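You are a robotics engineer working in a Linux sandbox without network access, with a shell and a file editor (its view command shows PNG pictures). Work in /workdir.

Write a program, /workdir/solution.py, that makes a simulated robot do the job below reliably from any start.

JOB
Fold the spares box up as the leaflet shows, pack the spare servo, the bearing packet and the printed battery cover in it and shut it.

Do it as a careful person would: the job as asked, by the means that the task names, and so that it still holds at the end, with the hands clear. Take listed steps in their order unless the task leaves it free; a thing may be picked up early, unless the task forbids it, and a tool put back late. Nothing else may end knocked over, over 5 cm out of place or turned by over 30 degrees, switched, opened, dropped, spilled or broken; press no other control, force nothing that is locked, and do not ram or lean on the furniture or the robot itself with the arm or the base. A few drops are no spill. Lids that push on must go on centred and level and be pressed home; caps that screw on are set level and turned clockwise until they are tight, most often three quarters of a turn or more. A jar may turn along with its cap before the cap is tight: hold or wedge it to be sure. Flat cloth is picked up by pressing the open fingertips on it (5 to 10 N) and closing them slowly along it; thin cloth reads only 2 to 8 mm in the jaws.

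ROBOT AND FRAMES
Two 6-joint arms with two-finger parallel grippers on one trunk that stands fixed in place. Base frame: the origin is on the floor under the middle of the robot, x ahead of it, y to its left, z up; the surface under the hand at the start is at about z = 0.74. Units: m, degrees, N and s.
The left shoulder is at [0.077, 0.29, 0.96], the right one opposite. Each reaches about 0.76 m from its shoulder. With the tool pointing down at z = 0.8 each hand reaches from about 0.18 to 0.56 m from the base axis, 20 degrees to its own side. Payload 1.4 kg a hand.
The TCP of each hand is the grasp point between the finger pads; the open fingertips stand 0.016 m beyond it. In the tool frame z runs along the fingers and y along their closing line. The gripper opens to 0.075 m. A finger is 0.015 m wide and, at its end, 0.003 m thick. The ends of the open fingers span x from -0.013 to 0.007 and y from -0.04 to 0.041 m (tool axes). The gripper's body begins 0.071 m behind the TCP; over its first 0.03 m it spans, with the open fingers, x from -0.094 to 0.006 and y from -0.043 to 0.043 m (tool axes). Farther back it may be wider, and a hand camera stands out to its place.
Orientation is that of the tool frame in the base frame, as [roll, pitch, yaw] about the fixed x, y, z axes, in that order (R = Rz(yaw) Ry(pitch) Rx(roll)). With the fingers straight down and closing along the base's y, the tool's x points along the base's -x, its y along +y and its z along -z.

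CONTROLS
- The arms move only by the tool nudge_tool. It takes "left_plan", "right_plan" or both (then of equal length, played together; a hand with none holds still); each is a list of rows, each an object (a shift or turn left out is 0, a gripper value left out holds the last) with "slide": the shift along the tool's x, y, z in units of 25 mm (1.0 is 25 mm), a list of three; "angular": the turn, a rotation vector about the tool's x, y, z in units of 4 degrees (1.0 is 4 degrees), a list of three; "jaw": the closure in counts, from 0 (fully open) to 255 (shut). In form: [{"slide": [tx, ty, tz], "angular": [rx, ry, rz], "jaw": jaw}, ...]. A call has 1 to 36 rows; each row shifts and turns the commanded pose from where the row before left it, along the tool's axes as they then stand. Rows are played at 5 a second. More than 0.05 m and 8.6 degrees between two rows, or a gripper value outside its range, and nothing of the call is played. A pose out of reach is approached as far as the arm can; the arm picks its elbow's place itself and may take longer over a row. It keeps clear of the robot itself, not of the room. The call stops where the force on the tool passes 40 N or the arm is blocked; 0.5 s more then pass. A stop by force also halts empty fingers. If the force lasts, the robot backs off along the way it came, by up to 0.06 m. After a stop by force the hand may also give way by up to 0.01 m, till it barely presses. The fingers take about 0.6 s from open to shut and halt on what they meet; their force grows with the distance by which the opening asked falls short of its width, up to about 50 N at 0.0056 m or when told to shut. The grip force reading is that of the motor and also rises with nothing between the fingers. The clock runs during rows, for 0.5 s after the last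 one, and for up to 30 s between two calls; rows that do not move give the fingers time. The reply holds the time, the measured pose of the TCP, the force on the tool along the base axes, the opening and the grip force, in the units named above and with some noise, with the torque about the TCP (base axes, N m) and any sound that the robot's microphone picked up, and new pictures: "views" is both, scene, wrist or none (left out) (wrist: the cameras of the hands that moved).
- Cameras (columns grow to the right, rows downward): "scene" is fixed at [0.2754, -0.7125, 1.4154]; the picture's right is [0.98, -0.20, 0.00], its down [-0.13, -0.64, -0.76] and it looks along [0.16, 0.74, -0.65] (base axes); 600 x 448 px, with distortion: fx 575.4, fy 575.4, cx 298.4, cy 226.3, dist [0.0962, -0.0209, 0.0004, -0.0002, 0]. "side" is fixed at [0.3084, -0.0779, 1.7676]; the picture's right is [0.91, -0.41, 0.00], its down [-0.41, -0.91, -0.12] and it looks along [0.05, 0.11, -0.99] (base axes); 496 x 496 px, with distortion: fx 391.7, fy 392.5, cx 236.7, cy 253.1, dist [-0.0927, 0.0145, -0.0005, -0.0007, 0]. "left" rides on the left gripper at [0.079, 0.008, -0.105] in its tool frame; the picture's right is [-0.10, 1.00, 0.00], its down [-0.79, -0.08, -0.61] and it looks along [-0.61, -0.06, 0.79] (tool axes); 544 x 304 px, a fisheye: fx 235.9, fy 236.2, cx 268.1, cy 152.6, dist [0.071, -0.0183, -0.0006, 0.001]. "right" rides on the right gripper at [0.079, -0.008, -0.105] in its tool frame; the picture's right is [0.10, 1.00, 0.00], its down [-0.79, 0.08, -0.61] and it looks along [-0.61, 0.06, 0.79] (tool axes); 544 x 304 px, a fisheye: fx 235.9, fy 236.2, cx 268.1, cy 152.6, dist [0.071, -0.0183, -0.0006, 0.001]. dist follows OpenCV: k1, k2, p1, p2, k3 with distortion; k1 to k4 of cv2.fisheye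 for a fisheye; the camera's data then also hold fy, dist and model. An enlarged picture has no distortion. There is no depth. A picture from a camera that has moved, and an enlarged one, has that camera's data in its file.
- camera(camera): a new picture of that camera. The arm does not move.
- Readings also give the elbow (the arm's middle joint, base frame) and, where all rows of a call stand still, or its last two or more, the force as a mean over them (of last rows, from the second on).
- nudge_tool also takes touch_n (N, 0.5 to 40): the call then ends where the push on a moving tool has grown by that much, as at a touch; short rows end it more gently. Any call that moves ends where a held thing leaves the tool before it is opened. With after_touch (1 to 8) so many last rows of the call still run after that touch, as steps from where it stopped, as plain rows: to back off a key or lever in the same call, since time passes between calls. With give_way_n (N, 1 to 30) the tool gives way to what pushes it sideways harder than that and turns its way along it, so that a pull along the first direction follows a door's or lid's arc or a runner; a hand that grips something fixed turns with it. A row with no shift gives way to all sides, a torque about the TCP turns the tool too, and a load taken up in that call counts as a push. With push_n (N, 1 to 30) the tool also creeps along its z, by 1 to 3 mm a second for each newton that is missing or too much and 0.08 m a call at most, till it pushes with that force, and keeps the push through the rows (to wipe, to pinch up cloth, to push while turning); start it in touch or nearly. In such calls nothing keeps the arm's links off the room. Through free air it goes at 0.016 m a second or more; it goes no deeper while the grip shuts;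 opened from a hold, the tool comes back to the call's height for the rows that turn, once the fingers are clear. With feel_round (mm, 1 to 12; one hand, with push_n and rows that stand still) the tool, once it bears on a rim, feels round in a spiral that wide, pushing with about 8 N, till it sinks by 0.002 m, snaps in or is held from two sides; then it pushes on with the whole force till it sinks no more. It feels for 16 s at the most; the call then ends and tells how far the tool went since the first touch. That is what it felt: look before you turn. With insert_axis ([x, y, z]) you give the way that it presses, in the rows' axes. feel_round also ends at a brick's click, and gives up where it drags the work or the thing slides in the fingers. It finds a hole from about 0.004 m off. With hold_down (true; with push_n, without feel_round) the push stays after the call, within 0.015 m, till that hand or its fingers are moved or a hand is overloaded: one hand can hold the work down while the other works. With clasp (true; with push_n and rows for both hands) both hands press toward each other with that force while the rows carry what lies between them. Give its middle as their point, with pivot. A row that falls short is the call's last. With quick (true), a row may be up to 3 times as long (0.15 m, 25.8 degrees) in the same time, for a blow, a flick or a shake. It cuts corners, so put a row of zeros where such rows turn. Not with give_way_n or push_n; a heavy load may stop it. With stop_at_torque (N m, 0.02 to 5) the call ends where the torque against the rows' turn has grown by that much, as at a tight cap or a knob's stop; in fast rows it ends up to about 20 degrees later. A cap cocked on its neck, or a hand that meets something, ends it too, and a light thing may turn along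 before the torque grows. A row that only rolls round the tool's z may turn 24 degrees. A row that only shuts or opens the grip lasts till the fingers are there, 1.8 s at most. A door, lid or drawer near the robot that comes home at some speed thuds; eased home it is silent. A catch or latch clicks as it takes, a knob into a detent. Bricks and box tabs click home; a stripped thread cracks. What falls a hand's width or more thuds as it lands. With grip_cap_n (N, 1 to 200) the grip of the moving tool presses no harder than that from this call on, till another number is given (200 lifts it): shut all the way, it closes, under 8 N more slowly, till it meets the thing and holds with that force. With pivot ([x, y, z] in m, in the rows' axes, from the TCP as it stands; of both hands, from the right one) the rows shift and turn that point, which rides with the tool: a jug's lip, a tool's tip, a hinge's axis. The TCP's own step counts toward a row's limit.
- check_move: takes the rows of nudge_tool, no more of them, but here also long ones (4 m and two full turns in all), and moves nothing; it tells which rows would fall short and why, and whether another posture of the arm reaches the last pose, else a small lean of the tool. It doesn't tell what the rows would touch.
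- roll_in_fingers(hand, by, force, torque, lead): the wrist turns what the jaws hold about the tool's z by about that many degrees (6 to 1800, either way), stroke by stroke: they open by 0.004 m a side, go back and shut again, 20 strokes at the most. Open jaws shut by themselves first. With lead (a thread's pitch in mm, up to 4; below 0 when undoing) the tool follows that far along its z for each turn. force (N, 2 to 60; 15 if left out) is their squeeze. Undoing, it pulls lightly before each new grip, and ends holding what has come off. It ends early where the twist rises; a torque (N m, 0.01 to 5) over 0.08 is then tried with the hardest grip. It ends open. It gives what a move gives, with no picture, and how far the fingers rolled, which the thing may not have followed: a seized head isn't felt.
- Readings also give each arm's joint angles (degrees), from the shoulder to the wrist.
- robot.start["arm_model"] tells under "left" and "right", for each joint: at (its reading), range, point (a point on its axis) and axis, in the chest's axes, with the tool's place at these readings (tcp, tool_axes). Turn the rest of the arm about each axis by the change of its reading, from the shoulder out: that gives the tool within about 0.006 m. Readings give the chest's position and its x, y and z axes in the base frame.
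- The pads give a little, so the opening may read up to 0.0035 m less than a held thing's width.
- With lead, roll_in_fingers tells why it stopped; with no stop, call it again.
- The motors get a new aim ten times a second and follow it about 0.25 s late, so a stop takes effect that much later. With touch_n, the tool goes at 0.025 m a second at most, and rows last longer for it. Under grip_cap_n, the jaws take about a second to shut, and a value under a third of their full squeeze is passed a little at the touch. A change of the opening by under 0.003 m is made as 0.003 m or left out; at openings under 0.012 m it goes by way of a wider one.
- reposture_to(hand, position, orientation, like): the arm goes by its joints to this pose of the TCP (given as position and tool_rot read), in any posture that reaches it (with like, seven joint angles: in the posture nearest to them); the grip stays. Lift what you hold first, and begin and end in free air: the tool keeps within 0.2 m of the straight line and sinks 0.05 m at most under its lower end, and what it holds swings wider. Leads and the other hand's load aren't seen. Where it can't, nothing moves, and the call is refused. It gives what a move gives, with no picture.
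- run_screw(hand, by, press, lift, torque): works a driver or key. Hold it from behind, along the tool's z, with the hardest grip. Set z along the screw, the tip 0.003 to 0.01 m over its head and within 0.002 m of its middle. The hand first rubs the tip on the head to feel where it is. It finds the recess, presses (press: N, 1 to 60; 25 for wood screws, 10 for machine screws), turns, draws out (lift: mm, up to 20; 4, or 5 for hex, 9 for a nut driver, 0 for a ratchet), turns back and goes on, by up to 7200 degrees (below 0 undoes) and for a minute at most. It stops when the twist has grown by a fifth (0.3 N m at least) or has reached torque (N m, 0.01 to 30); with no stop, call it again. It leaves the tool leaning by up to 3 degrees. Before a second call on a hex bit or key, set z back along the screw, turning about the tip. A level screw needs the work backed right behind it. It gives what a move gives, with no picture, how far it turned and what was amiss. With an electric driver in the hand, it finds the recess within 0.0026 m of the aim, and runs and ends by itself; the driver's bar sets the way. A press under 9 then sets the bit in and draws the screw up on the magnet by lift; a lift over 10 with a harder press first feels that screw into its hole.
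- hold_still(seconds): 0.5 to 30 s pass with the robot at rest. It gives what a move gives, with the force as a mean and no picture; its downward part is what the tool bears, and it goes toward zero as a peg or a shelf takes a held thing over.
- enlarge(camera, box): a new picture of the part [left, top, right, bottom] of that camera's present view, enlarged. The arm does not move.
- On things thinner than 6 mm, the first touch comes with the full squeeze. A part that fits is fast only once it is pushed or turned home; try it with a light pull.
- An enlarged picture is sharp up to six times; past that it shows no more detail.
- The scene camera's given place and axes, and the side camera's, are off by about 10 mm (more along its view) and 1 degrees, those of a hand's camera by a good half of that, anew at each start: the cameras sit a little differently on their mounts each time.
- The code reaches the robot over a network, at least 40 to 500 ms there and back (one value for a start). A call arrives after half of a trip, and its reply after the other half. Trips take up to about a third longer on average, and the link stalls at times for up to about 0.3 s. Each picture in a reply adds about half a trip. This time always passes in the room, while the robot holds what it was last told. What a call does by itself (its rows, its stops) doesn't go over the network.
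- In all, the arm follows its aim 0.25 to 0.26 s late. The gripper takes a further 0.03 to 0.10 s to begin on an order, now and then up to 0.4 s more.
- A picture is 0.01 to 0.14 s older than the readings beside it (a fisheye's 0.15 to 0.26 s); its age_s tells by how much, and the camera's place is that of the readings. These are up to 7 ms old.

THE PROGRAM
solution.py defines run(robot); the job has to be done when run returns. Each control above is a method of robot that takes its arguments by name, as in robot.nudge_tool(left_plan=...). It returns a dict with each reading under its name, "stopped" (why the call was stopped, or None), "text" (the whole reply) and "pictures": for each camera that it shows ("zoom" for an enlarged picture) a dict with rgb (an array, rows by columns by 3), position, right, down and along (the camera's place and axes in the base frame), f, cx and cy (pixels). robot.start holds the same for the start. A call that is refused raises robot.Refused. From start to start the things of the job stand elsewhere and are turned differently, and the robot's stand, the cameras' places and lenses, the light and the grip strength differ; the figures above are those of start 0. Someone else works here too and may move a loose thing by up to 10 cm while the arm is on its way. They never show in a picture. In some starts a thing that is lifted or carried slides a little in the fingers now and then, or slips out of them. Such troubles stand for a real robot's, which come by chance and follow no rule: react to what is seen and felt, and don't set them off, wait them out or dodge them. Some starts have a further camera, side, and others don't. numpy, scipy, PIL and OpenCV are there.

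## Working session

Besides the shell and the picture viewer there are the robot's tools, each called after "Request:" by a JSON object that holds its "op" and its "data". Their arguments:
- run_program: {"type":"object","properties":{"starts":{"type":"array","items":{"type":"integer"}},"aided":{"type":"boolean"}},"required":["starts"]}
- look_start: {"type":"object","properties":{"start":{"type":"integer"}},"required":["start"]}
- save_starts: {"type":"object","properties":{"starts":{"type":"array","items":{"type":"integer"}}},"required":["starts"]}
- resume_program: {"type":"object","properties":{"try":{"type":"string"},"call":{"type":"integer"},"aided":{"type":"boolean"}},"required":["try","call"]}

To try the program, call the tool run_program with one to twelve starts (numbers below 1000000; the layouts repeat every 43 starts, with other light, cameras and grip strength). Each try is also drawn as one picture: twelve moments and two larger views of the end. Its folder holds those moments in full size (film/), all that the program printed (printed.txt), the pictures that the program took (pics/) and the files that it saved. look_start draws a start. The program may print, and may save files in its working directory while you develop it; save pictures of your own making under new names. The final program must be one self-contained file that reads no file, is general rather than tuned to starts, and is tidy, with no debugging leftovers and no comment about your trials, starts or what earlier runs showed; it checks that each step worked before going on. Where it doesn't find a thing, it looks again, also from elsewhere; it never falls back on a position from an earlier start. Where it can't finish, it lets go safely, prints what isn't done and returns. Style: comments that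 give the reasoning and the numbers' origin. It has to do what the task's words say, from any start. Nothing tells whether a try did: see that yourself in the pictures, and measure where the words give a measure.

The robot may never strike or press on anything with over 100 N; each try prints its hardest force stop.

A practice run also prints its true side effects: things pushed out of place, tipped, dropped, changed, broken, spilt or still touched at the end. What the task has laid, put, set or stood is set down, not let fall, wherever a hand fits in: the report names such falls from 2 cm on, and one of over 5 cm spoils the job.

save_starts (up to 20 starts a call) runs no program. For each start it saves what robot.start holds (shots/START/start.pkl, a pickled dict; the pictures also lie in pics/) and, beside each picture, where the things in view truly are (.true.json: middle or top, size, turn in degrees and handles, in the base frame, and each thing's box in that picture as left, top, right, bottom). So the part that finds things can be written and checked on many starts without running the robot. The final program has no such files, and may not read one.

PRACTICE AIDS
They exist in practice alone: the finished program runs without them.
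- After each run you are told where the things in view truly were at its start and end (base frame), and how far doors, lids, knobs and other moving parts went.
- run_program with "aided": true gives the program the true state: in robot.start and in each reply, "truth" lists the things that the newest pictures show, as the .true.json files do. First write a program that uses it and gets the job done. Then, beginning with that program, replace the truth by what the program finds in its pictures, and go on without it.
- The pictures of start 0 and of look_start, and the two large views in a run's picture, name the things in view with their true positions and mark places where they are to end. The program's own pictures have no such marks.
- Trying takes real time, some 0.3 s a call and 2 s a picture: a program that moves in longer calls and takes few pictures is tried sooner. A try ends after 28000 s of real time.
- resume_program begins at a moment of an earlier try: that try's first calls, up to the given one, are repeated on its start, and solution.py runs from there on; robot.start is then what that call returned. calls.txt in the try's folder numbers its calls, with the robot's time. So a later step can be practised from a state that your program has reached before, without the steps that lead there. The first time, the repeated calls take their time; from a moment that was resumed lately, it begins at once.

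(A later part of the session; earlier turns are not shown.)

```bash
cd /workdir; ls; wc -l src/*.py
```

```text
__pycache__
dev
lg
lp
mk.sh
mont.py
pics
runs
shots
solution.py
src
src_old
start0
  305 src/a_base.py
  174 src/b2_table.py
  352 src/b_vision.py
  497 src/c_steps.py
  298 src/d_job.py
   97 src/z_dev.py
 1723 total
```

```bash
cd /workdir; cat src/a_base.py
```

```text
import re
from contextlib import suppress
from itertools import product

import cv2
import numpy as np
from scipy.optimize import least_squares
from scipy.spatial.transform import Rotation


# ------------------------------------------------------------------ geometry
# Lengths are in mm and angles in degrees; a pose is a 4 x 4 matrix.

def vec(*a):
    return np.array(a[0] if len(a) == 1 else a, float)


def rot(v):
    """Rotation matrix of a rotation vector."""
    return cv2.Rodrigues(np.radians(vec(v)))[0]


def rotvec(R):
    return Rotation.from_matrix(R).as_rotvec(degrees=True)


def Rx(a):
    return rot([a, 0, 0])


def Ry(a):
    return rot([0, a, 0])


def Rz(a):
    return rot([0, 0, a])


def pose(R=np.eye(3), p=(0, 0, 0)):
    M = np.eye(4)
    M[:3, :3], M[:3, 3] = R, p
    return M


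def inv(M):
    return pose(M[:3, :3].T, -M[:3, :3].T @ M[:3, 3])


def apply(M, points):
    return np.asarray(points, float) @ M[:3, :3].T + M[:3, 3]


def about(point, R):
    """The turn R about a point."""
    return pose(R, vec(point) - R @ vec(point))


def twist(x):
    return pose(rot(x[3:6]), x[:3])


def gap(a, b):
    """Shift and turn, in the outer frame, that lead from pose a to pose b."""
    return np.r_[b[:3, 3] - a[:3, 3], rotvec(b[:3, :3] @ a[:3, :3].T)]


def on_table(x, y, yaw):
    return pose(Rz(yaw), (x, y, TABLE))


def yaw_of(M):
    return np.degrees(np.arctan2(M[1, 0], M[0, 0]))


def route(a, b):
    """Nine poses on the table, in even steps from a to b."""
    d = gap(a, b)
    return [on_table(*(a[:2, 3] + t * d[:2]), yaw_of(a) + t * d[5]) for t in np.linspace(0, 1, 9)]


TABLE = 740.0
DOWN = np.diag([-1.0, 1.0, -1.0])        # fingers down, closing along y
MIRROR = np.diag([1.0, -1.0, 1.0, 1.0])  # makes a left-hand pose of a right-hand one
TIP = pose(p=(0, 0, 16))                 # the fingers' ends, seen from the TCP
OPEN = 75.0


class Failed(Exception):
    """A part of the job could not be done."""


class Stopped(Exception):
    """A move ended early: on a force, at the end of its reach, or as its load slipped out."""


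# ---------------------------------------------------------------------- arms

def tool_step(a, b):
    """The TCP's shift and turn, in its own axes, between two poses of the fingertips."""
    return gap(np.eye(4), TIP @ inv(a) @ b @ inv(TIP))


def as_row(x):
    return {'slide': (x[:3] / 25).round(5).tolist(), 'angular': (x[3:] / 4).round(5).tolist()}


class Arm:
    """One arm. Its poses are those of the point midway between the fingers' ends."""

    JOINTS = [0, 1, 3, 4, 5, 6]          # the model's third joint is a dummy
    # How far each joint trails its command in the direction it last moved (its friction
    # over its stiffness); found by comparing commanded with measured joint angles.
    TRAIL = vec(0.24, 0.94, 0.57, 0.62, 0.48, 0.41)
    # The joints' stiffness in N mm per radian: the slope of their torque over their lag.
    STIFFNESS = vec(80, 80, 80, 10, 10, 10) * 1e3
    wrench = np.zeros(6)                 # force (N) and torque (N mm) that the hand is to exert
    asked = OPEN                         # the opening that the jaws were last told to take

    def __init__(self, name, start):
        self.name = name
        self.side = 1 if name == 'left' else -1
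        model, chest = start['arm_model'][name], vec(start['chest position'])
        self.q0 = vec(model['at'])[self.JOINTS]
        self.range = vec(model['range'])[self.JOINTS]
        self.points = (vec(model['point'])[self.JOINTS] + chest) * 1e3
        self.axes = vec(model['axis'])[self.JOINTS]
        self.axes /= np.linalg.norm(self.axes, axis=1)[:, None]
        axes = Rotation.from_matrix(vec(model['tool_axes']).T).as_matrix()
        self.home = pose(axes, (vec(model['tcp']) + chest) * 1e3) @ TIP
        self.offset = np.zeros(6)        # true joint angles minus the readings
        self.mount = np.eye(4)           # true camera pose in its nominal frame
        self.read(start)
        self.resync()

    def forward(self, q):
        """Pose and Jacobian (per degree) at the joint angles q."""
        M, points, axes = np.eye(4), [], []
        for point, axis, angle in zip(self.points, self.axes, q - self.q0):
            points.append(apply(M, point))
            axes.append(M[:3, :3] @ axis)
            M = M @ about(point, rot(axis * angle))
        M = M @ self.home
        return M, np.vstack([np.radians(np.cross(axes, M[:3, 3] - points)).T, vec(axes).T])

    def solve(self, target, q, margin=2.0):
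        """Joint angles near q for a pose, a margin inside their range, and the miss in mm."""
        weight = vec(1, 1, 1, 2, 2, 2)
        low = self.range[:, 0] + self.offset + margin
        high = self.range[:, 1] + self.offset - margin
        for _ in range(30):
            M, J = self.forward(q)
            e, J = gap(M, target) * weight, J * weight[:, None]
            if np.linalg.norm(e) < 0.05:
                break
            pull = J.T @ e
            J = J * ~((q <= low) & (pull < 0) | (q >= high) & (pull > 0))
            dq = np.linalg.solve(J.T @ J + 0.01 * np.eye(6), J.T @ e)
            if np.abs(dq).max() < 0.002:
                break
            q = np.clip(q + dq * min(1, 20 / np.abs(dq).max()), low, high)
        return q, np.linalg.norm(e)

    def read(self, reply):
        n = self.name
        R = Rotation.from_euler('xyz', reply[n + '_tool_rot'], degrees=True).as_matrix()
        self.reading = pose(R, vec(reply[n + '_position']) * 1e3) @ TIP
        self.q = vec(reply[n + '_joint angles'])[self.JOINTS]
        self.width = reply[n + '_gripper_width'] * 1e3
        self.grip = reply[n + '_finger_force']
        self.force = vec(reply[n + '_wrist_force'])

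    def corrected(self, q, reading, offset):
        return self.forward(q + offset)[0] @ inv(self.forward(q)[0]) @ reading

    @property
    def now(self):
        """Where the fingertips truly are."""
        return self.corrected(self.q, self.reading, self.offset)

    def resync(self):
        """After a stop the robot takes the measured pose for its command."""
        self.sent = self.reading
        self.aim, self.aim_q, self.lead = self.now, self.q + self.offset, np.zeros(6)
        self.wrench = np.zeros(6)

    def calibrate(self, offset, mount):
        self.aim_q = self.aim_q + offset - self.offset
        self.aim, self.offset, self.mount = self.forward(self.aim_q)[0], offset, mount

    def spring(self, q, wrench):
        """How far the joints' commands must lie beyond q for the hand to exert a wrench."""
        J = self.forward(q)[1]
        return np.degrees((np.degrees(J[:3].T) @ wrench[:3] + J[3:].T @ wrench[3:]) / self.STIFFNESS)

    def row(self, target, wrench, opening):
        """The row that brings the fingertips to a pose and has them exert a wrench there."""
        q, _ = self.solve(target, self.aim_q)
        self.lead = np.clip(self.lead + 2 * (q - self.aim_q), -self.TRAIL, self.TRAIL)
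        x = tool_step(self.sent, self.forward(q - self.offset + self.lead + self.spring(q, wrench))[0])
        # A row may go 50 mm and 8.6 degrees; what is left over goes into the next one.
        x /= max(1, np.linalg.norm(x[:3]) / 49, np.linalg.norm(x[3:]) / 8.5)
        self.aim, self.aim_q, self.wrench = target, q, wrench
        self.sent = self.sent @ inv(TIP) @ twist(x) @ TIP
        if opening is None:
            return as_row(x)
        self.asked = opening
        return {**as_row(x), 'jaw': int(round(255 * np.clip(1 - opening / OPEN, 0, 1)))}

    def facing(self, point):
        """The direction in which the arm points when it reaches for a point."""
        return np.degrees(np.arctan2(*(point[:2] - self.points[0, :2])[::-1]))

    def spans(self, target):
        """Whether a pose is within the joints' ranges, the elbow bent enough to be exact."""
        q, miss = self.solve(target, self.aim_q)
        return miss < 1 and q[2] > 33


class Way:
    """A waypoint: a pose (None stays), an opening (None stays), and a force that the point
    `finger` mm along the closing line is to exert. All are reached by degrees."""

    def __init__(self, pose=None, width=None, force=(0, 0, 0), finger=0.0):
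        self.pose, self.width = pose, width
        self.wrench = np.r_[force, np.cross(pose[:3, 1] * finger, force) if finger else (0, 0, 0)]


class Body:
    """Both arms, moved through lists of fingertip poses."""

    def __init__(self, robot):
        self.robot = robot
        self.left, self.right = Arm('left', robot.start), Arm('right', robot.start)
        self.arms = (self.left, self.right)
        self.reply = robot.start
        self.clicks = 0

    def call(self, control, **arguments):
        self.reply = getattr(self.robot, control)(**arguments)
        self.clicks += self.reply['text'].count('click')
        for arm in self.arms:
            if arm.name + '_position' in self.reply:
                arm.read(self.reply)
        return self.reply

    def reaches(self, arm, target):
        """Whether a hand can come down to a pose without meeting the robot itself."""
        if not arm.spans(target):
            return False
        end = arm.forward(arm.solve(target, arm.aim_q)[0] - arm.offset)[0]
        above = pose(p=(0, 0, 60)) @ end
        rows = [as_row(tool_step(a, b)) for a, b in ((arm.sent, above), (above, end))]
        return 'fall short' not in self.call('check_move', **{arm.name + '_plan': rows})['text']

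    def reposture(self, arm, target):
        """Sends an arm to a pose in absolute terms. After a row that fell short, that is the only
        way to know its command again."""
        q, _ = arm.solve(target, arm.q0)
        sent = arm.forward(q - arm.offset)[0]
        tcp = sent @ inv(TIP)
        self.call('reposture_to', hand=arm.name, position=(tcp[:3, 3] / 1e3).tolist(),
                  orientation=Rotation.from_matrix(tcp[:3, :3]).as_euler('xyz', degrees=True).tolist(),
                  like=np.insert(q - arm.offset, 2, 0).tolist())
        arm.resync()
        arm.sent, arm.aim, arm.aim_q = sent, target, q

    def move(self, paths, step=20.0, turn=6.0, rest=0, **options):
        """Plays {arm: [pose or Way, ...]}, at most step mm, turn degrees and 4 N a row."""
        paths = {arm: [w if isinstance(w, Way) else Way(w) for w in path] for arm, path in paths.items()}
        rows = {arm: [(arm.aim, arm.wrench, None)] for arm in paths}
        opening = {arm: arm.width for arm in paths}
        for ways in zip(*paths.values()):
            legs = []
            for arm, way in zip(paths, ways):
                first, wrench, _ = rows[arm][-1]
                legs.append((arm, way, first, gap(first, first if way.pose is None else way.pose), wrench))
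            count = max(max(np.linalg.norm(d[:3]) / step, np.linalg.norm(d[3:]) / turn,
                            np.linalg.norm((way.wrench - wrench)[:3]) / 4) for _, way, _, d, wrench in legs)
            count = max(1, int(np.ceil(count - 1e-6)))
            for arm, way, first, d, wrench in legs:
                rows[arm] += [(pose(rot(d[3:] * t) @ first[:3, :3], first[:3, 3] + d[:3] * t),
                               wrench + (way.wrench - wrench) * t,
                               None if way.width is None else opening[arm] + (way.width - opening[arm]) * t)
                              for t in np.arange(1, count + 1) / count]
                if way.width is not None:
                    opening[arm] = way.width
        self.play({arm: rows[arm][1:] + rows[arm][-1:] * rest for arm in paths}, options)

    def play(self, rows, options):
        """Sends {arm: [(pose, wrench, opening), ...]} to the robot, 36 rows a call."""
        while any(rows.values()):
            idle = {arm: (arm.aim, arm.wrench, None) for arm in self.arms if arm not in rows}
            plans = {arm.name + '_plan': [arm.row(*row) for row in rows[arm][:36]] for arm in rows}
            reply = self.call('nudge_tool', **plans, **options)
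            played, reason = 36, reply['stopped']
            if reason or 'out of reach' in reply['text']:
                for arm in self.arms:
                    arm.resync()
                # Card that open jaws were only guiding also counts as a held thing that left them.
                slip = re.search(r'row (\d+) \((left|right) hand\): the held thing left', reason or '')
                if not slip or not getattr(self, slip[2]).asked:
                    raise Stopped(reason or 'out of reach')
                played = min(int(slip[1]), len(next(iter(rows.values()))) - 1)
                rows = {**{arm: [row] * len(next(iter(rows.values()))) for arm, row in idle.items()}, **rows}
            rows = {arm: rows[arm][played:] for arm in rows}
```

```bash
cd /workdir; cat src/c_steps.py
```

```text
# ------------------------------------------------------------ hands and eyes
# Hand poses are written for the right hand and mirrored for the left.

def tips(u, v, z, R=DOWN, finger=0.0):
    """The hand's pose that puts the point `finger` mm along the closing line at (u, v, z)."""
    return pose(R, vec(u, v, z) - R[:, 1] * finger)


def mirrored(arm, M):
    return MIRROR @ M @ MIRROR if arm.side > 0 else M


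def raised(M, by):
    return pose(p=(0, 0, by)) @ M


def cos(a):
    return np.cos(np.radians(a))


def sin(a):
    return np.sin(np.radians(a))


def rest_of(most):
    """The angle to which a crease springs back from `most`; measured from 65 to 172 degrees."""
    return 0.545 * (most - 7.5)


PARK = tips(290, -270, 900, Rx(10) @ DOWN)
ASTRIDE = Ry(10) @ DOWN                          # on a side wall, clear of the back ears
FORWARD = Ry(-42) @ Rx(28) @ Rz(90) @ DOWN       # at the box's front, clear of the robot's stand


class Worker(Body):
    """The robot with what it knows: the box's pose, its creases' angles and the items."""

    def __init__(self, robot):
        super().__init__(robot)
        self.box, self.angles = on_table(400, 0, 0), dict.fromkeys(PANELS, 0.0)
        self.items = list_items()

    def other(self, arm):
        return self.left if arm is self.right else self.right

    def at(self, arm, *place, **options):
        """A pose given in the box's frame."""
        return self.box @ mirrored(arm, tips(*place, **options))

    def way(self, arm, place, R=DOWN, width=None, finger=0.0, force=(0, 0, 0)):
        """A waypoint given in the box's frame."""
        force = self.box[:3, :3] @ (vec(force) * (1, -arm.side, 1))
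        return Way(self.at(arm, *place, R, finger), width, force, -finger * arm.side)

    def travel(self, paths, **options):
        self.move(paths, step=30, turn=7, **options)

    def park(self, *arms):
        self.travel({arm: [Way(mirrored(arm, PARK), OPEN)] for arm in arms or self.arms})

    def back_off(self):
        """Lets go of the card and draws each hand out along its fingers, then up and aside."""
        self.move({arm: [Way(arm.now, max(arm.width, 30))] for arm in self.arms}, rest=3)
        for arm in self.arms:
            for lift in (False, True):
                short = max(TABLE + 130 - arm.aim[2, 3], 0)
                with suppress(Stopped):
                    self.move({arm: [raised(arm.aim, short) if lift else
                                     arm.aim @ pose(p=(0, 0, -min(short, 45)))]}, step=12)
        for arm in sorted(self.arms, key=lambda arm: -arm.aim[1, 3] * arm.side):
            with suppress(Stopped):
                self.travel({arm: [Way(raised(mirrored(arm, PARK), 40), OPEN)]})
            self.reposture(arm, mirrored(arm, PARK))

    def slide(self, paths, press):
        """Presses shut fingertips on a thing and draws it along {arm: poses}: they grip it better
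        than the table does, whose friction (0.6) the soft arms are told to pull against."""

        def pulling(a, b):
            d = gap(a, b)[:2]
            return Way(b, force=(*(0.55 * press * d / max(np.linalg.norm(d), 1)), -press))

        def both(legs, **options):
            self.move({arm: legs(path) for arm, path in paths.items()}, **options)

        both(lambda path: [Way(raised(path[0], z), 0) for z in (70, 12)], turn=7, grip_cap_n=200)
        both(lambda path: [path[0], Way(path[0], force=(0, 0, -press))], step=3)
        self.note('pressed', *paths)
        both(lambda path: [pulling(a, b) for a, b in zip(path, path[1:])], step=6, rest=2)
        self.note('slid', *paths)
        both(lambda path: [Way(path[-1], force=(0, 0, -3)), *(raised(path[-1], z) for z in (3, 15, 80))])

    def view_from(self, places):
        """Takes the hands to {arm: pose} and returns their cameras' pictures from there."""
        self.travel({arm: [Way(M, OPEN)] for arm, M in places.items()}, rest=3, views='wrist')
        shown = self.reply.get('pictures', {})
        return [Picture(shown.get(arm.name) or self.call('camera', camera=arm.name)['pictures'][arm.name], arm)
                for arm in places]

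    def survey(self, ahead=0):
        """Pictures of the table from above; what the fingers hide in one, the next one shows."""
        return [picture for M in (tips(250 + ahead, -140, 960), tips(390, -200 + ahead, 930), PARK)
                for picture in self.view_from({arm: mirrored(arm, M) for arm in self.arms})]

    def learn_arms(self):
        """Finds the blank and uses its outline to learn where hands and cameras truly are."""
        pictures = []
        for ahead in (0, 50):
            pictures += self.survey(ahead)
            self.box, score = match_blank(pictures[-6:], self.box, 200, 60)
            self.note(f'blank {score:.2f}')
            if score < 0.35:
                continue
            for arm in self.arms:
                for M in (tips(300, -80, 950), tips(360, -120, 815, Rx(-18) @ DOWN),
                          tips(360, -30, 820, Rx(45) @ DOWN), tips(460, -90, 820, Ry(-15) @ DOWN),
                          tips(340, -40, 825, Rz(90) @ DOWN), tips(340, -60, 830, Rx(35) @ Rz(90) @ DOWN)):
                    pictures += self.view_from({arm: mirrored(arm, M)})
                self.park(arm)
            self.box, share = calibrate(pictures[-18:], self.box)
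            self.note(f'cal {share:.2f}')
            if share > 0.6:
                return
        raise Failed('the flat blank was not found')

    def over_box(self, u, apart=105, height=300):
        """Pictures of the box about its point u. The cameras see it 17 degrees off the fingers'
        direction, in the half of the picture that the fingers leave free."""
        x, y, _ = apply(self.box, (u, 0, 0))
        tilt = np.clip((x - 380) / 8, 0, 30)
        R = Ry(-tilt) @ DOWN
        behind = height * sin(tilt + 17) / cos(tilt + 17)
        return self.view_from({arm: pose(R, vec(max(x - behind, 190), y + apart * arm.side, TABLE + height)
                                         - R @ (79, 0, -121)) for arm in self.arms})

    def look(self, *names, u=0):
        """Measures the box's pose and the named creases, and notes where the items lie."""
        pictures = self.over_box(u)
        self.park()
        self.measure(pictures, names)
        self.mark_card(pictures)
        for item in self.items:
            locate(item, pictures, self.table, 0.75)

    def mark_card(self, pictures):
        for picture in pictures:
            picture.panels = {name: self.box @ M for name, M in fold(self.angles).items()}
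        return pictures


# ------------------------------------------------------------------- folding

class Folder(Worker):
    """The moves on the card. All creases spring back, so each is bent well past its angle."""

    def hold(self, arm, u=0, v=-40, lean=0, width=56):
        """Presses the card down with two fingertips, the hand leaning out of the other's way."""
        R = Ry(-lean) @ Rx(30) @ Rz(90) @ DOWN
        self.travel({arm: [self.way(arm, p, R, width) for p in ((u, v - 30, 110), (u, v, 50), (u, v, 12))]})
        self.move({arm: [self.way(arm, (u, v, 1), R)]}, step=3)
        self.move({arm: [self.way(arm, (u, v, 0), R, force=(0, 0, -22))]})
        self.note('hold', arm)

    def unhold(self, arm):
        """The working hand leaves first, then the holding one."""
        self.park(self.other(arm))
        self.move({arm: [raised(arm.aim, 2), raised(arm.aim, 50), pose(p=(0, 30 * arm.side, 110)) @ arm.aim]}, step=15)
        self.park(arm)

    def drag(self, places):
        """Slides the flat blank through a list of poses, a hand on each of its side panels."""

        def path(arm):
            points = vec([apply(M, (10, 108 * arm.side, CARD)) for M in places])
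            far = np.linalg.norm(points[:, :2] - arm.points[0, :2], axis=1)
            leans = np.clip((far - 410) / 3.3, 0, 30)            # each degree adds 3.3 mm of reach
            return [pose(Ry(-lean) @ Rx(-15 * arm.side) @ DOWN, point) for lean, point in zip(leans, points)]

        self.slide({arm: path(arm) for arm in self.arms}, 9)
        self.box = places[-1]

    def fold_up(self, arm, name, u, hinge, depth, length, most, lean, extra):
        """Folds a panel, `length` long and from v = -hinge to depth mm farther out, up and over.

        A crease yields at about 1 N mm for each mm of its length; that sets the push."""

        def finger(angle, radius, tilt, along=0.0, across=0.0, down=0.0, width=OPEN):
            c, s = cos(angle), sin(angle)
            R = Rx(tilt) @ Ry(-lean * np.clip(angle / 90 - 0.5, 0, 1)) @ DOWN
            return self.way(arm, (u, -hinge - radius * c, radius * s), R, width, -width / 2,
                            (0, along * c + across * s, across * c - along * s - down))

        def lifted():
            """One stroke that pushes against the flat panel's edge and takes it up by friction.
            The flatter the finger stands on the table, the more of the 1.6 mm edge it gets."""
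            self.move({arm: [finger(14, depth + 10, 3)]})
            self.move({arm: [finger(0, depth + 7, 3), finger(0, depth + 7, 3, down=6)]}, step=3)
            self.move({arm: [finger(0, depth, 3, along=11, down=6), finger(0, depth, 3, along=11)]}, step=2)
            self.move({arm: [finger(a, depth, np.interp(a, (12, 33), (3, 26)), along=np.interp(a, (16, 33), (11, 7)),
                                    across=length / depth * min(a / 18, 1))
                             for a in (2, 4, 6, 8, 10, 12, 14, 17, 21, 26, 33)]}, turn=8)
            self.note('stroke', arm)
            # Slipped off, the finger follows its 7 N some 28 mm; on the edge, 7 to 17 mm.
            if np.linalg.norm(gap(arm.now, arm.aim)[:3]) < 22:
                return True
            self.move({arm: [finger(40, depth + 20, 15)]})
            return False

        self.travel({arm: [finger(40, depth + 45, 3)]})
        if self.angles[name] > 12:
            below = np.clip(self.angles[name] - 25, 3, 40)
            self.move({arm: [finger(below, depth + 14, 15), finger(below, depth - 8, 25), finger(45, depth - 8, 25)]}, step=8)
        elif not any(lifted() for _ in range(6)):
            self.travel({arm: [finger(60, depth + 45, 25)]})
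            return
        radius = depth - 10
        self.move({arm: [finger(a, radius, np.interp(a, (130, 170), (25, 15)), width=20,
                                across=1.1 * length / radius + extra * np.clip((a - 130) / 25, 0, 1))
                         for a in np.linspace(55, most, 12)]}, step=7, rest=3)
        self.note('most', arm)
        self.move({arm: [finger(a, radius + 2, 25, width=20) for a in np.linspace(most - 20, 65, 5)]
                   + [finger(60, depth + 45, 25)]}, step=14)
        self.note('folded', arm)

    def fold_side(self, arm):
        """The last degrees take 7 N more: the ears then meet the base and are bent outward."""
        self.hold(self.other(arm), 10)
        self.fold_up(arm, arm.name + ' side', 0, 86, 54, 120, 168, 0, 7)
        self.unhold(self.other(arm))

    def fold_wing(self, arm):
        self.hold(self.other(arm), 170, lean=5)
        self.fold_up(arm, arm.name + ' wing', 182, 82.4, 47.1, 106, 176, 12, 3)
        self.unhold(self.other(arm))

    def on_wall(self, arm, side, u, z, width=None, R=ASTRIDE, ear=(0, 0), press=0):
        """A waypoint with the jaws astride a side wall that stands at `side` degrees, or astride
        its ear = (end, angle)."""
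        M = about((0, -86, CARD / 2), Rx(90 - side)) @ about((59.7 * ear[0], -86, 0), Rz(ear[0] * ear[1])) \
            @ tips(u, -86, z, R)
        return Way(self.box @ mirrored(arm, M), width, (0, 0, -press))

    def turn_ear(self, arm, end, first, start, most, R=DOWN, out=45):
        """Takes an ear that stands at `first` degrees by its faces, the jaws set for `start`
        degrees, and turns it to `most`. Merely pushing it would lean the side wall in."""
        side, rest = self.angles[arm.name + ' side'], rest_of(most)

        def jaws(side, angle, z, width, askew=0):
            return self.on_wall(arm, side, end * (59.7 + out), z, width, Rz(end * askew) @ R, (end, angle))

        self.travel({arm: [self.way(arm, (70 * end, -90, 110)), jaws(side, first, 100, 44, start - first),
                           jaws(side, first, 70, 44, start - first)]})
        self.move({arm: [jaws(side, first, 24, 44, start - first)]}, step=12)
        self.move({arm: [jaws(side, start, 24, 0)]}, step=3, rest=4, grip_cap_n=200)
        self.move({arm: [jaws(83, a, 24, 0) for a in np.linspace(start, most, int((most - start) / 6) + 1)]}, turn=7, rest=2)
        self.note('turned', arm)
        self.move({arm: [jaws(80, a, 24, 0) for a in np.linspace(most, rest, int((most - rest) / 7) + 1)]}, turn=8)
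        self.move({arm: [jaws(side, rest, z, 24) for z in (24, 24, 85)]}, step=18)
        self.note('ear', arm)

    def fold_back_ear(self, arm):
        """The wrist can turn this ear only to 120 degrees; it is then pinched against its wall."""
        wall = -86 - 54 * cos(self.angles[arm.name + ' side'])

        def jaws(u, width, z=26, outer=wall - 7, push=0):
            R = Ry(-np.interp(u, (80, 105), (0, 8))) @ DOWN      # the lean adds to the reach
            return self.way(arm, (u, outer, z), R, width, -width / 2, (-push, 0, 0))

        # The front wall may overhang the table, so the box is held by its other side, leaned out.
        self.grip_walls(self.other(arm), u=-15, upright=73, press=18)
        ear = self.angles[arm.name + ' back ear']
        if ear < 50:
            self.turn_ear(arm, 1, ear, ear, 120, out=30)
        self.move({arm: [jaws(105, 42, 85), jaws(105, 42)]}, step=18, turn=8)
        self.move({arm: [jaws(80, 42), jaws(55, 44, push=2.5), jaws(22, 44, push=2)]}, step=6)
        self.move({arm: [jaws(20, 24, outer=-92), jaws(18, 0, outer=-89)]}, step=6, rest=4, grip_cap_n=25)
        self.note('pinched', arm)
        self.move({arm: [jaws(22, 42), jaws(55, 46), jaws(74, 46), jaws(74, 46, 95)]}, step=12)
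        self.park(arm)
        self.let_go(self.other(arm), u=-15, upright=self.angles[self.other(arm).name + ' side'])

    def fold_front_ear(self, arm):
        """Two grips, the second with the hand turned round, fit the wrist's range."""
        self.hold(self.other(arm), 112, width=30)
        ear = self.angles[arm.name + ' front ear']
        if ear < 15:
            self.turn_ear(arm, -1, ear, ear, 60)
            ear = rest_of(60) - 3
        self.turn_ear(arm, -1, ear, max(ear, 55), 167, Rz(180) @ DOWN, 42)
        self.travel({arm: [self.way(arm, (-50, -110, 120), Rz(45) @ DOWN)]})
        self.unhold(self.other(arm))

    def grip_walls(self, *arms, u=0, z=24, R=ASTRIDE, upright=92, press=0):
        """Takes side walls from above and stands them upright."""

        def jaws(width, *heights):
            return {arm: [self.on_wall(arm, self.angles[arm.name + ' side'], u, h, width, R) for h in heights]
                    for arm in arms}

        self.travel(jaws(40, 105, 68))
        self.move(jaws(40, z), step=12)
        self.move(jaws(0, z), rest=4, grip_cap_n=200)
        self.move({arm: [self.on_wall(arm, upright, u, z, 0, R, press=press)] for arm in arms})
        if press:                        # the box slides a little with the hand that leans on it
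            self.box = pose(p=(0, gap(arms[0].aim, arms[0].now)[1], 0)) @ self.box
        self.note('wall', *arms)

    def let_go(self, *arms, u=0, z=24, R=ASTRIDE, upright=89):
        self.move({arm: [self.on_wall(arm, upright, u, h, width, R) for h, width in ((z, 0), (z, 36), (z, 36), (z + 75, 36))]
                   for arm in arms})

    def carry(self, goal):
        """Slides the box to a new place by a side wall."""
        arm = max(self.arms, key=lambda arm: (self.angles[arm.name + ' side'] > 60, self.box[1, 3] * arm.side))
        self.grip_walls(arm, upright=90)
        self.move({arm: [goal @ inv(self.box) @ arm.aim]}, step=8, turn=3, rest=1)
        self.box = goal
        self.let_go(arm)

    def tip_over(self, arms, end, most, shift):
        """Tips the box, held by its side walls, onto its front or back wall (end -1 or 1) and
        back. That bends the wall's crease. The box is slid `shift` mm to keep the hands in reach."""
        held = {arm: inv(self.box) @ arm.aim for arm in arms}

        def tipped(arm, angle):
            M = self.box @ pose(p=(shift * (1 - cos(angle)) / (1 - cos(most)), 0, 0)) \
                @ about((62 * end, 0, CARD / 2), Ry(angle * end))
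            return Way(M @ held[arm], force=(0, 0, -angle / 23 / len(arms)))

        self.move({arm: [tipped(arm, a) for a in np.linspace(0, most, 19)] for arm in arms}, rest=2)
        self.note('tipped', *arms)
        self.move({arm: [tipped(arm, a) for a in np.linspace(most, 0, 16)] for arm in arms}, rest=1)

    def crease_front(self):
        self.grip_walls(*self.arms, upright=88)
        self.tip_over(self.arms, -1, 75, 457 - self.box[0, 3])
        self.let_go(*self.arms, upright=88)

    def crease_back(self):
        grip = dict(u=20, z=30, R=Ry(-54) @ DOWN, upright=90)
        arm = self.left if self.box[1, 3] > 0 else self.right
        self.grip_walls(arm, **grip)
        self.tip_over([arm], 1, 88, 250 - self.box[0, 3])
        self.let_go(arm, **grip)

    def roll_front(self, arm, v=-45):
        """One hand raises the front wall and rolls the inner wall over it till the tabs lock."""

        def far_tip(u, z, width, lean=0, tilt=20, yaw=90, push=(0, 0)):
            R = Ry(-lean) @ Rx(tilt) @ Rz(yaw) @ DOWN
            return self.way(arm, (u, v, z), R, width, -width / 2, (push[0], 0, push[1]))

        def rolled(angle, radius):
            """The far finger leads the inner wall round; the near one backs the front wall."""
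            s, c = sin(angle), cos(angle)
            u = -62 + 5 * sin(angle / 2) + radius * s - 2.3 * c
            z = 54.8 + 5 * cos(angle / 2) + radius * c + 2.3 * s
            push = min(40 + 4 * angle, 160) / radius
            width = u + 64 + 14 * np.clip((135 - angle) / 25, 0, 1)
            return far_tip(u, z, max(width, 0), np.interp(angle, (0, 120), (12, 0)), push=(push * max(c, 0), -push * s))

        self.grip_walls(self.other(arm), press=12)
        # Turned, the hand would meet the robot's stand, so it turns only as the wall comes up.
        self.move({arm: [far_tip(-178, 110, 0, 0, 10, 0), far_tip(-178, 52, 0, 0, 10, 0)]}, turn=7)
        self.note('before', arm)
        self.move({arm: [far_tip(-165, 52, 0, 6, 10, 0), far_tip(-148, 66, 0, 10, 15, 0), far_tip(-120, 88, 0, 12, 20, 45, (1, 0)),
                         far_tip(-88, 100, 0, 12, push=(1.5, 0)), rolled(0, 44)]}, step=7, turn=8)
        self.note('raised', arm)
        for first in range(0, 150, 30):
            self.move({arm: [rolled(a, np.interp(a, (60, 150), (44, 38))) for a in first + vec(10, 20, 30)]}, step=4)
            self.note(f'roll {first + 30}', arm)
        self.move({arm: [far_tip(-49, 19, 16)]}, step=3, grip_cap_n=200)
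        # A hard pinch brings the tabs over their slots; a light one then holds them there.
        self.move({arm: [far_tip(-60, 19, 0)]}, step=2, rest=3)
        self.note('shut', arm)
        self.let_go(self.other(arm))
        self.move({arm: [Way(arm.now, 0, (0, 0, -10))]}, rest=2, grip_cap_n=12)
        self.note('light', arm)
        self.seat_tabs(self.other(arm))
        self.move({arm: [Way(arm.now, 0), Way(width=30)]}, rest=2)
        self.move({arm: [raised(arm.aim, 80)]})
        self.park()

    def seat_tabs(self, arm):
        """Presses on the front wall's rolled edge, which drives the tabs home."""

        def above(z, v=-55, press=0):
            return self.way(arm, (-55, v, z), Rx(28) @ DOWN, 0, force=(0, 0, -press))

        self.travel({arm: [above(100), above(64)]})
        self.move({arm: [above(56), above(56, press=21)]}, step=3, rest=2)
        self.note('seated', arm)
        self.move({arm: [above(58), above(105, -85)]})

    def crease_flap(self, arm):
        """One hand tips the box, the other gets a finger under the flap and bends it to 89
        degrees. It then rests at 45 and keeps the spring that later holds the lid shut."""
        holder = self.other(arm)

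        def spatula(place, force=(0, 0, 0)):
            return self.way(arm, place, Rz(-25) @ Rx(65) @ DOWN, OPEN, -OPEN / 2, force)

        def behind(angle, push=0.0):
            c, s = cos(angle), sin(angle)
            radius, off = np.interp(angle, (20, 90), (36, 30)), np.interp(angle, (20, 45, 90), (11, 18, 16))
            return spatula((232.5 + radius * c + off * s, -50, radius * s - off * c), (-push * s, 0.3 * push, push * (c + 0.5)))

        self.grip_walls(holder)
        upright = holder.aim
        self.move({holder: [self.box @ about((-62, 0, 0), Ry(-7)) @ inv(self.box) @ upright]}, turn=3)
        self.travel({arm: [spatula((230, -130, 90)), spatula((252, -100, 12))]})
        self.move({arm: [spatula((272, -50, 5))]}, step=8, rest=1)
        self.note('under', arm)
        self.move({holder: [upright]}, turn=3)
        self.let_go(holder, upright=90)
        self.hold(holder, 160, -30, lean=5, width=30)
        for angle in (40, 55, 65, 72, 79):
            self.move({arm: [behind(angle, 2)]}, step=5, rest=2)
        self.note('flap most', arm)
        self.move({arm: [behind(45), spatula((262, -105, 25)), spatula((240, -130, 90))]}, step=14)
        self.unhold(holder)

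    def on_lid(self, arm, rise, press=0):
        """Shut fingers on the lid's outer face, the lid `rise` degrees above shut."""
        c, s = cos(rise), sin(rise)
        off, radius = 2.5 + 4.5 * s, np.interp(rise, (45, 80), (86, 100))
        R = Rz(np.interp(rise, (60, 90), (15, 5))) @ Rx(np.interp(rise, (0, 40), (40, 60))) @ DOWN
        return self.way(arm, (62 - radius * c + off * s, -58, 54.8 + radius * s + off * c), R,
                        force=(-np.interp(rise, (30, 50), (0, 1)), 0, -press - np.interp(rise, (0, 60, 90), (2, 1.5, 0))))

    def swing_lid(self, arm):
        """One hand backs the front wall, or the box would slide, while the other brings the back
        wall up and the lid over, till the wings are inside."""
        holder, lid = self.other(arm), self.angles['lid']

        def brace(u, z, v=58):
            return self.way(holder, (u, v, z), Ry(-42) @ Rx(14) @ Rz(90) @ DOWN, 0)

        def under(back, v=-58):
            radius, angle = np.interp(back, (17, 60), (92, 96)), back + lid
            return self.way(arm, (62 + 54 * cos(back) + radius * cos(angle), v, 54 * sin(back) + radius * sin(angle)),
                            Rz(np.interp(angle, (45, 90), (-20, 5))) @ Rx(60) @ DOWN, 0)

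        self.travel({holder: [brace(-70, 120, -60), brace(-73, 75), brace(-73, 46)]})
        self.move({holder: [brace(-66, 46)]}, step=3, rest=1)
        self.note('held', holder)
        first = max(self.angles['back'] - 14, 5)
        self.travel({arm: [under(max(first, 40), -150)]})
        self.move({arm: [under(first, -115)]}, step=12, turn=7)
        self.move({arm: [under(a) for a in np.linspace(first, 75, 8)]}, step=8)
        self.note('chain', arm, holder)
        self.move({arm: [self.on_lid(arm, a) for a in np.linspace(max(87 - lid, 38), 38, 8)]}, step=6)
        self.note('over', arm, holder)
        self.move({holder: [brace(-74, 46), brace(-74, 50, -105), brace(-78, 125, -110)]})
        self.move({arm: [self.on_lid(arm, 34)]}, step=6)
        self.note('down', arm)

    def tuck_flap(self, arm, v=25):
        """One hand takes the corner of lid and flap between its open fingers and bends the flap
        in behind the front wall, against the other hand as a post. That one then shuts the lid.
        The lid springs open unless one of them bears on it all the time."""
        backer, rest = self.other(arm), self.angles['flap']

        def along(a):
            return vec(-cos(a), 0, sin(a))

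        def on_flap(rise, bend, off=0.0, width=36):
            push = -2.2 * np.clip((bend - rest) / (90 - rest), 0, 1) * along(rise - bend + 90)
            place = vec(63, v, 54.8) + 116.5 * along(rise) + 33 * along(rise - bend) + (4 + off) * along(rise - bend + 90)
            return self.way(arm, place, FORWARD, width, width / 2, push)

        def post(u, z=44, push=0):
            return self.way(backer, (u, -v, z), Rz(15) @ Rx(45) @ DOWN, 0, force=(-push, 0, 0))

        self.move({arm: [self.way(arm, (-75, -40, 155), FORWARD, 36), on_flap(31, rest, 15)]}, turn=7)
        self.move({arm: [on_flap(31, rest)]}, step=4, rest=1)
        self.tell('touch', arm)
        self.move({backer: [self.on_lid(backer, a, -2) for a in (38, 48)], arm: [on_flap(31, rest + 10)] * 2}, step=5)
        self.move({backer: [post(70, 125), post(92, 80), post(86)]}, turn=7)
        self.move({backer: [post(73)]}, step=3, rest=1)
        self.tell('backed', arm)
        # The flap's end clears the wall from 101 degrees on; past 120 it would lose its spring.
        for rise, bend, width in ((31, 75, 36), (31, 92, 36), (30, 103, 36), (27, 106, 34), (23, 101, 28)):
            self.move({arm: [on_flap(rise, bend, width=width)], backer: [post(73, push=1)]}, step=3, rest=1)
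            self.tell(f'{rise} {bend}', arm)
        self.move({backer: [post(82), post(80, 80), self.on_lid(backer, 36, -2)]}, step=15)
        self.move({backer: [self.on_lid(backer, 17)]}, step=4, rest=1)
        self.tell('on lid', arm)
        self.move({arm: [arm.aim @ pose(p=(0, 0, -25)), self.way(arm, (-85, -30, 130), FORWARD)]}, step=10)
        self.tell('released', arm)
        self.move({backer: [self.on_lid(backer, rise, press) for rise, press in ((10, 0), (4, 1), (2, 1))]}, step=3, rest=2)
        self.tell('pressed', arm)
        self.move({backer: [self.on_lid(backer, rise, -2) for rise in (3, 10, 30)]}, step=5)
        self.travel({backer: [raised(backer.aim, 40)]})
        self.park()
```

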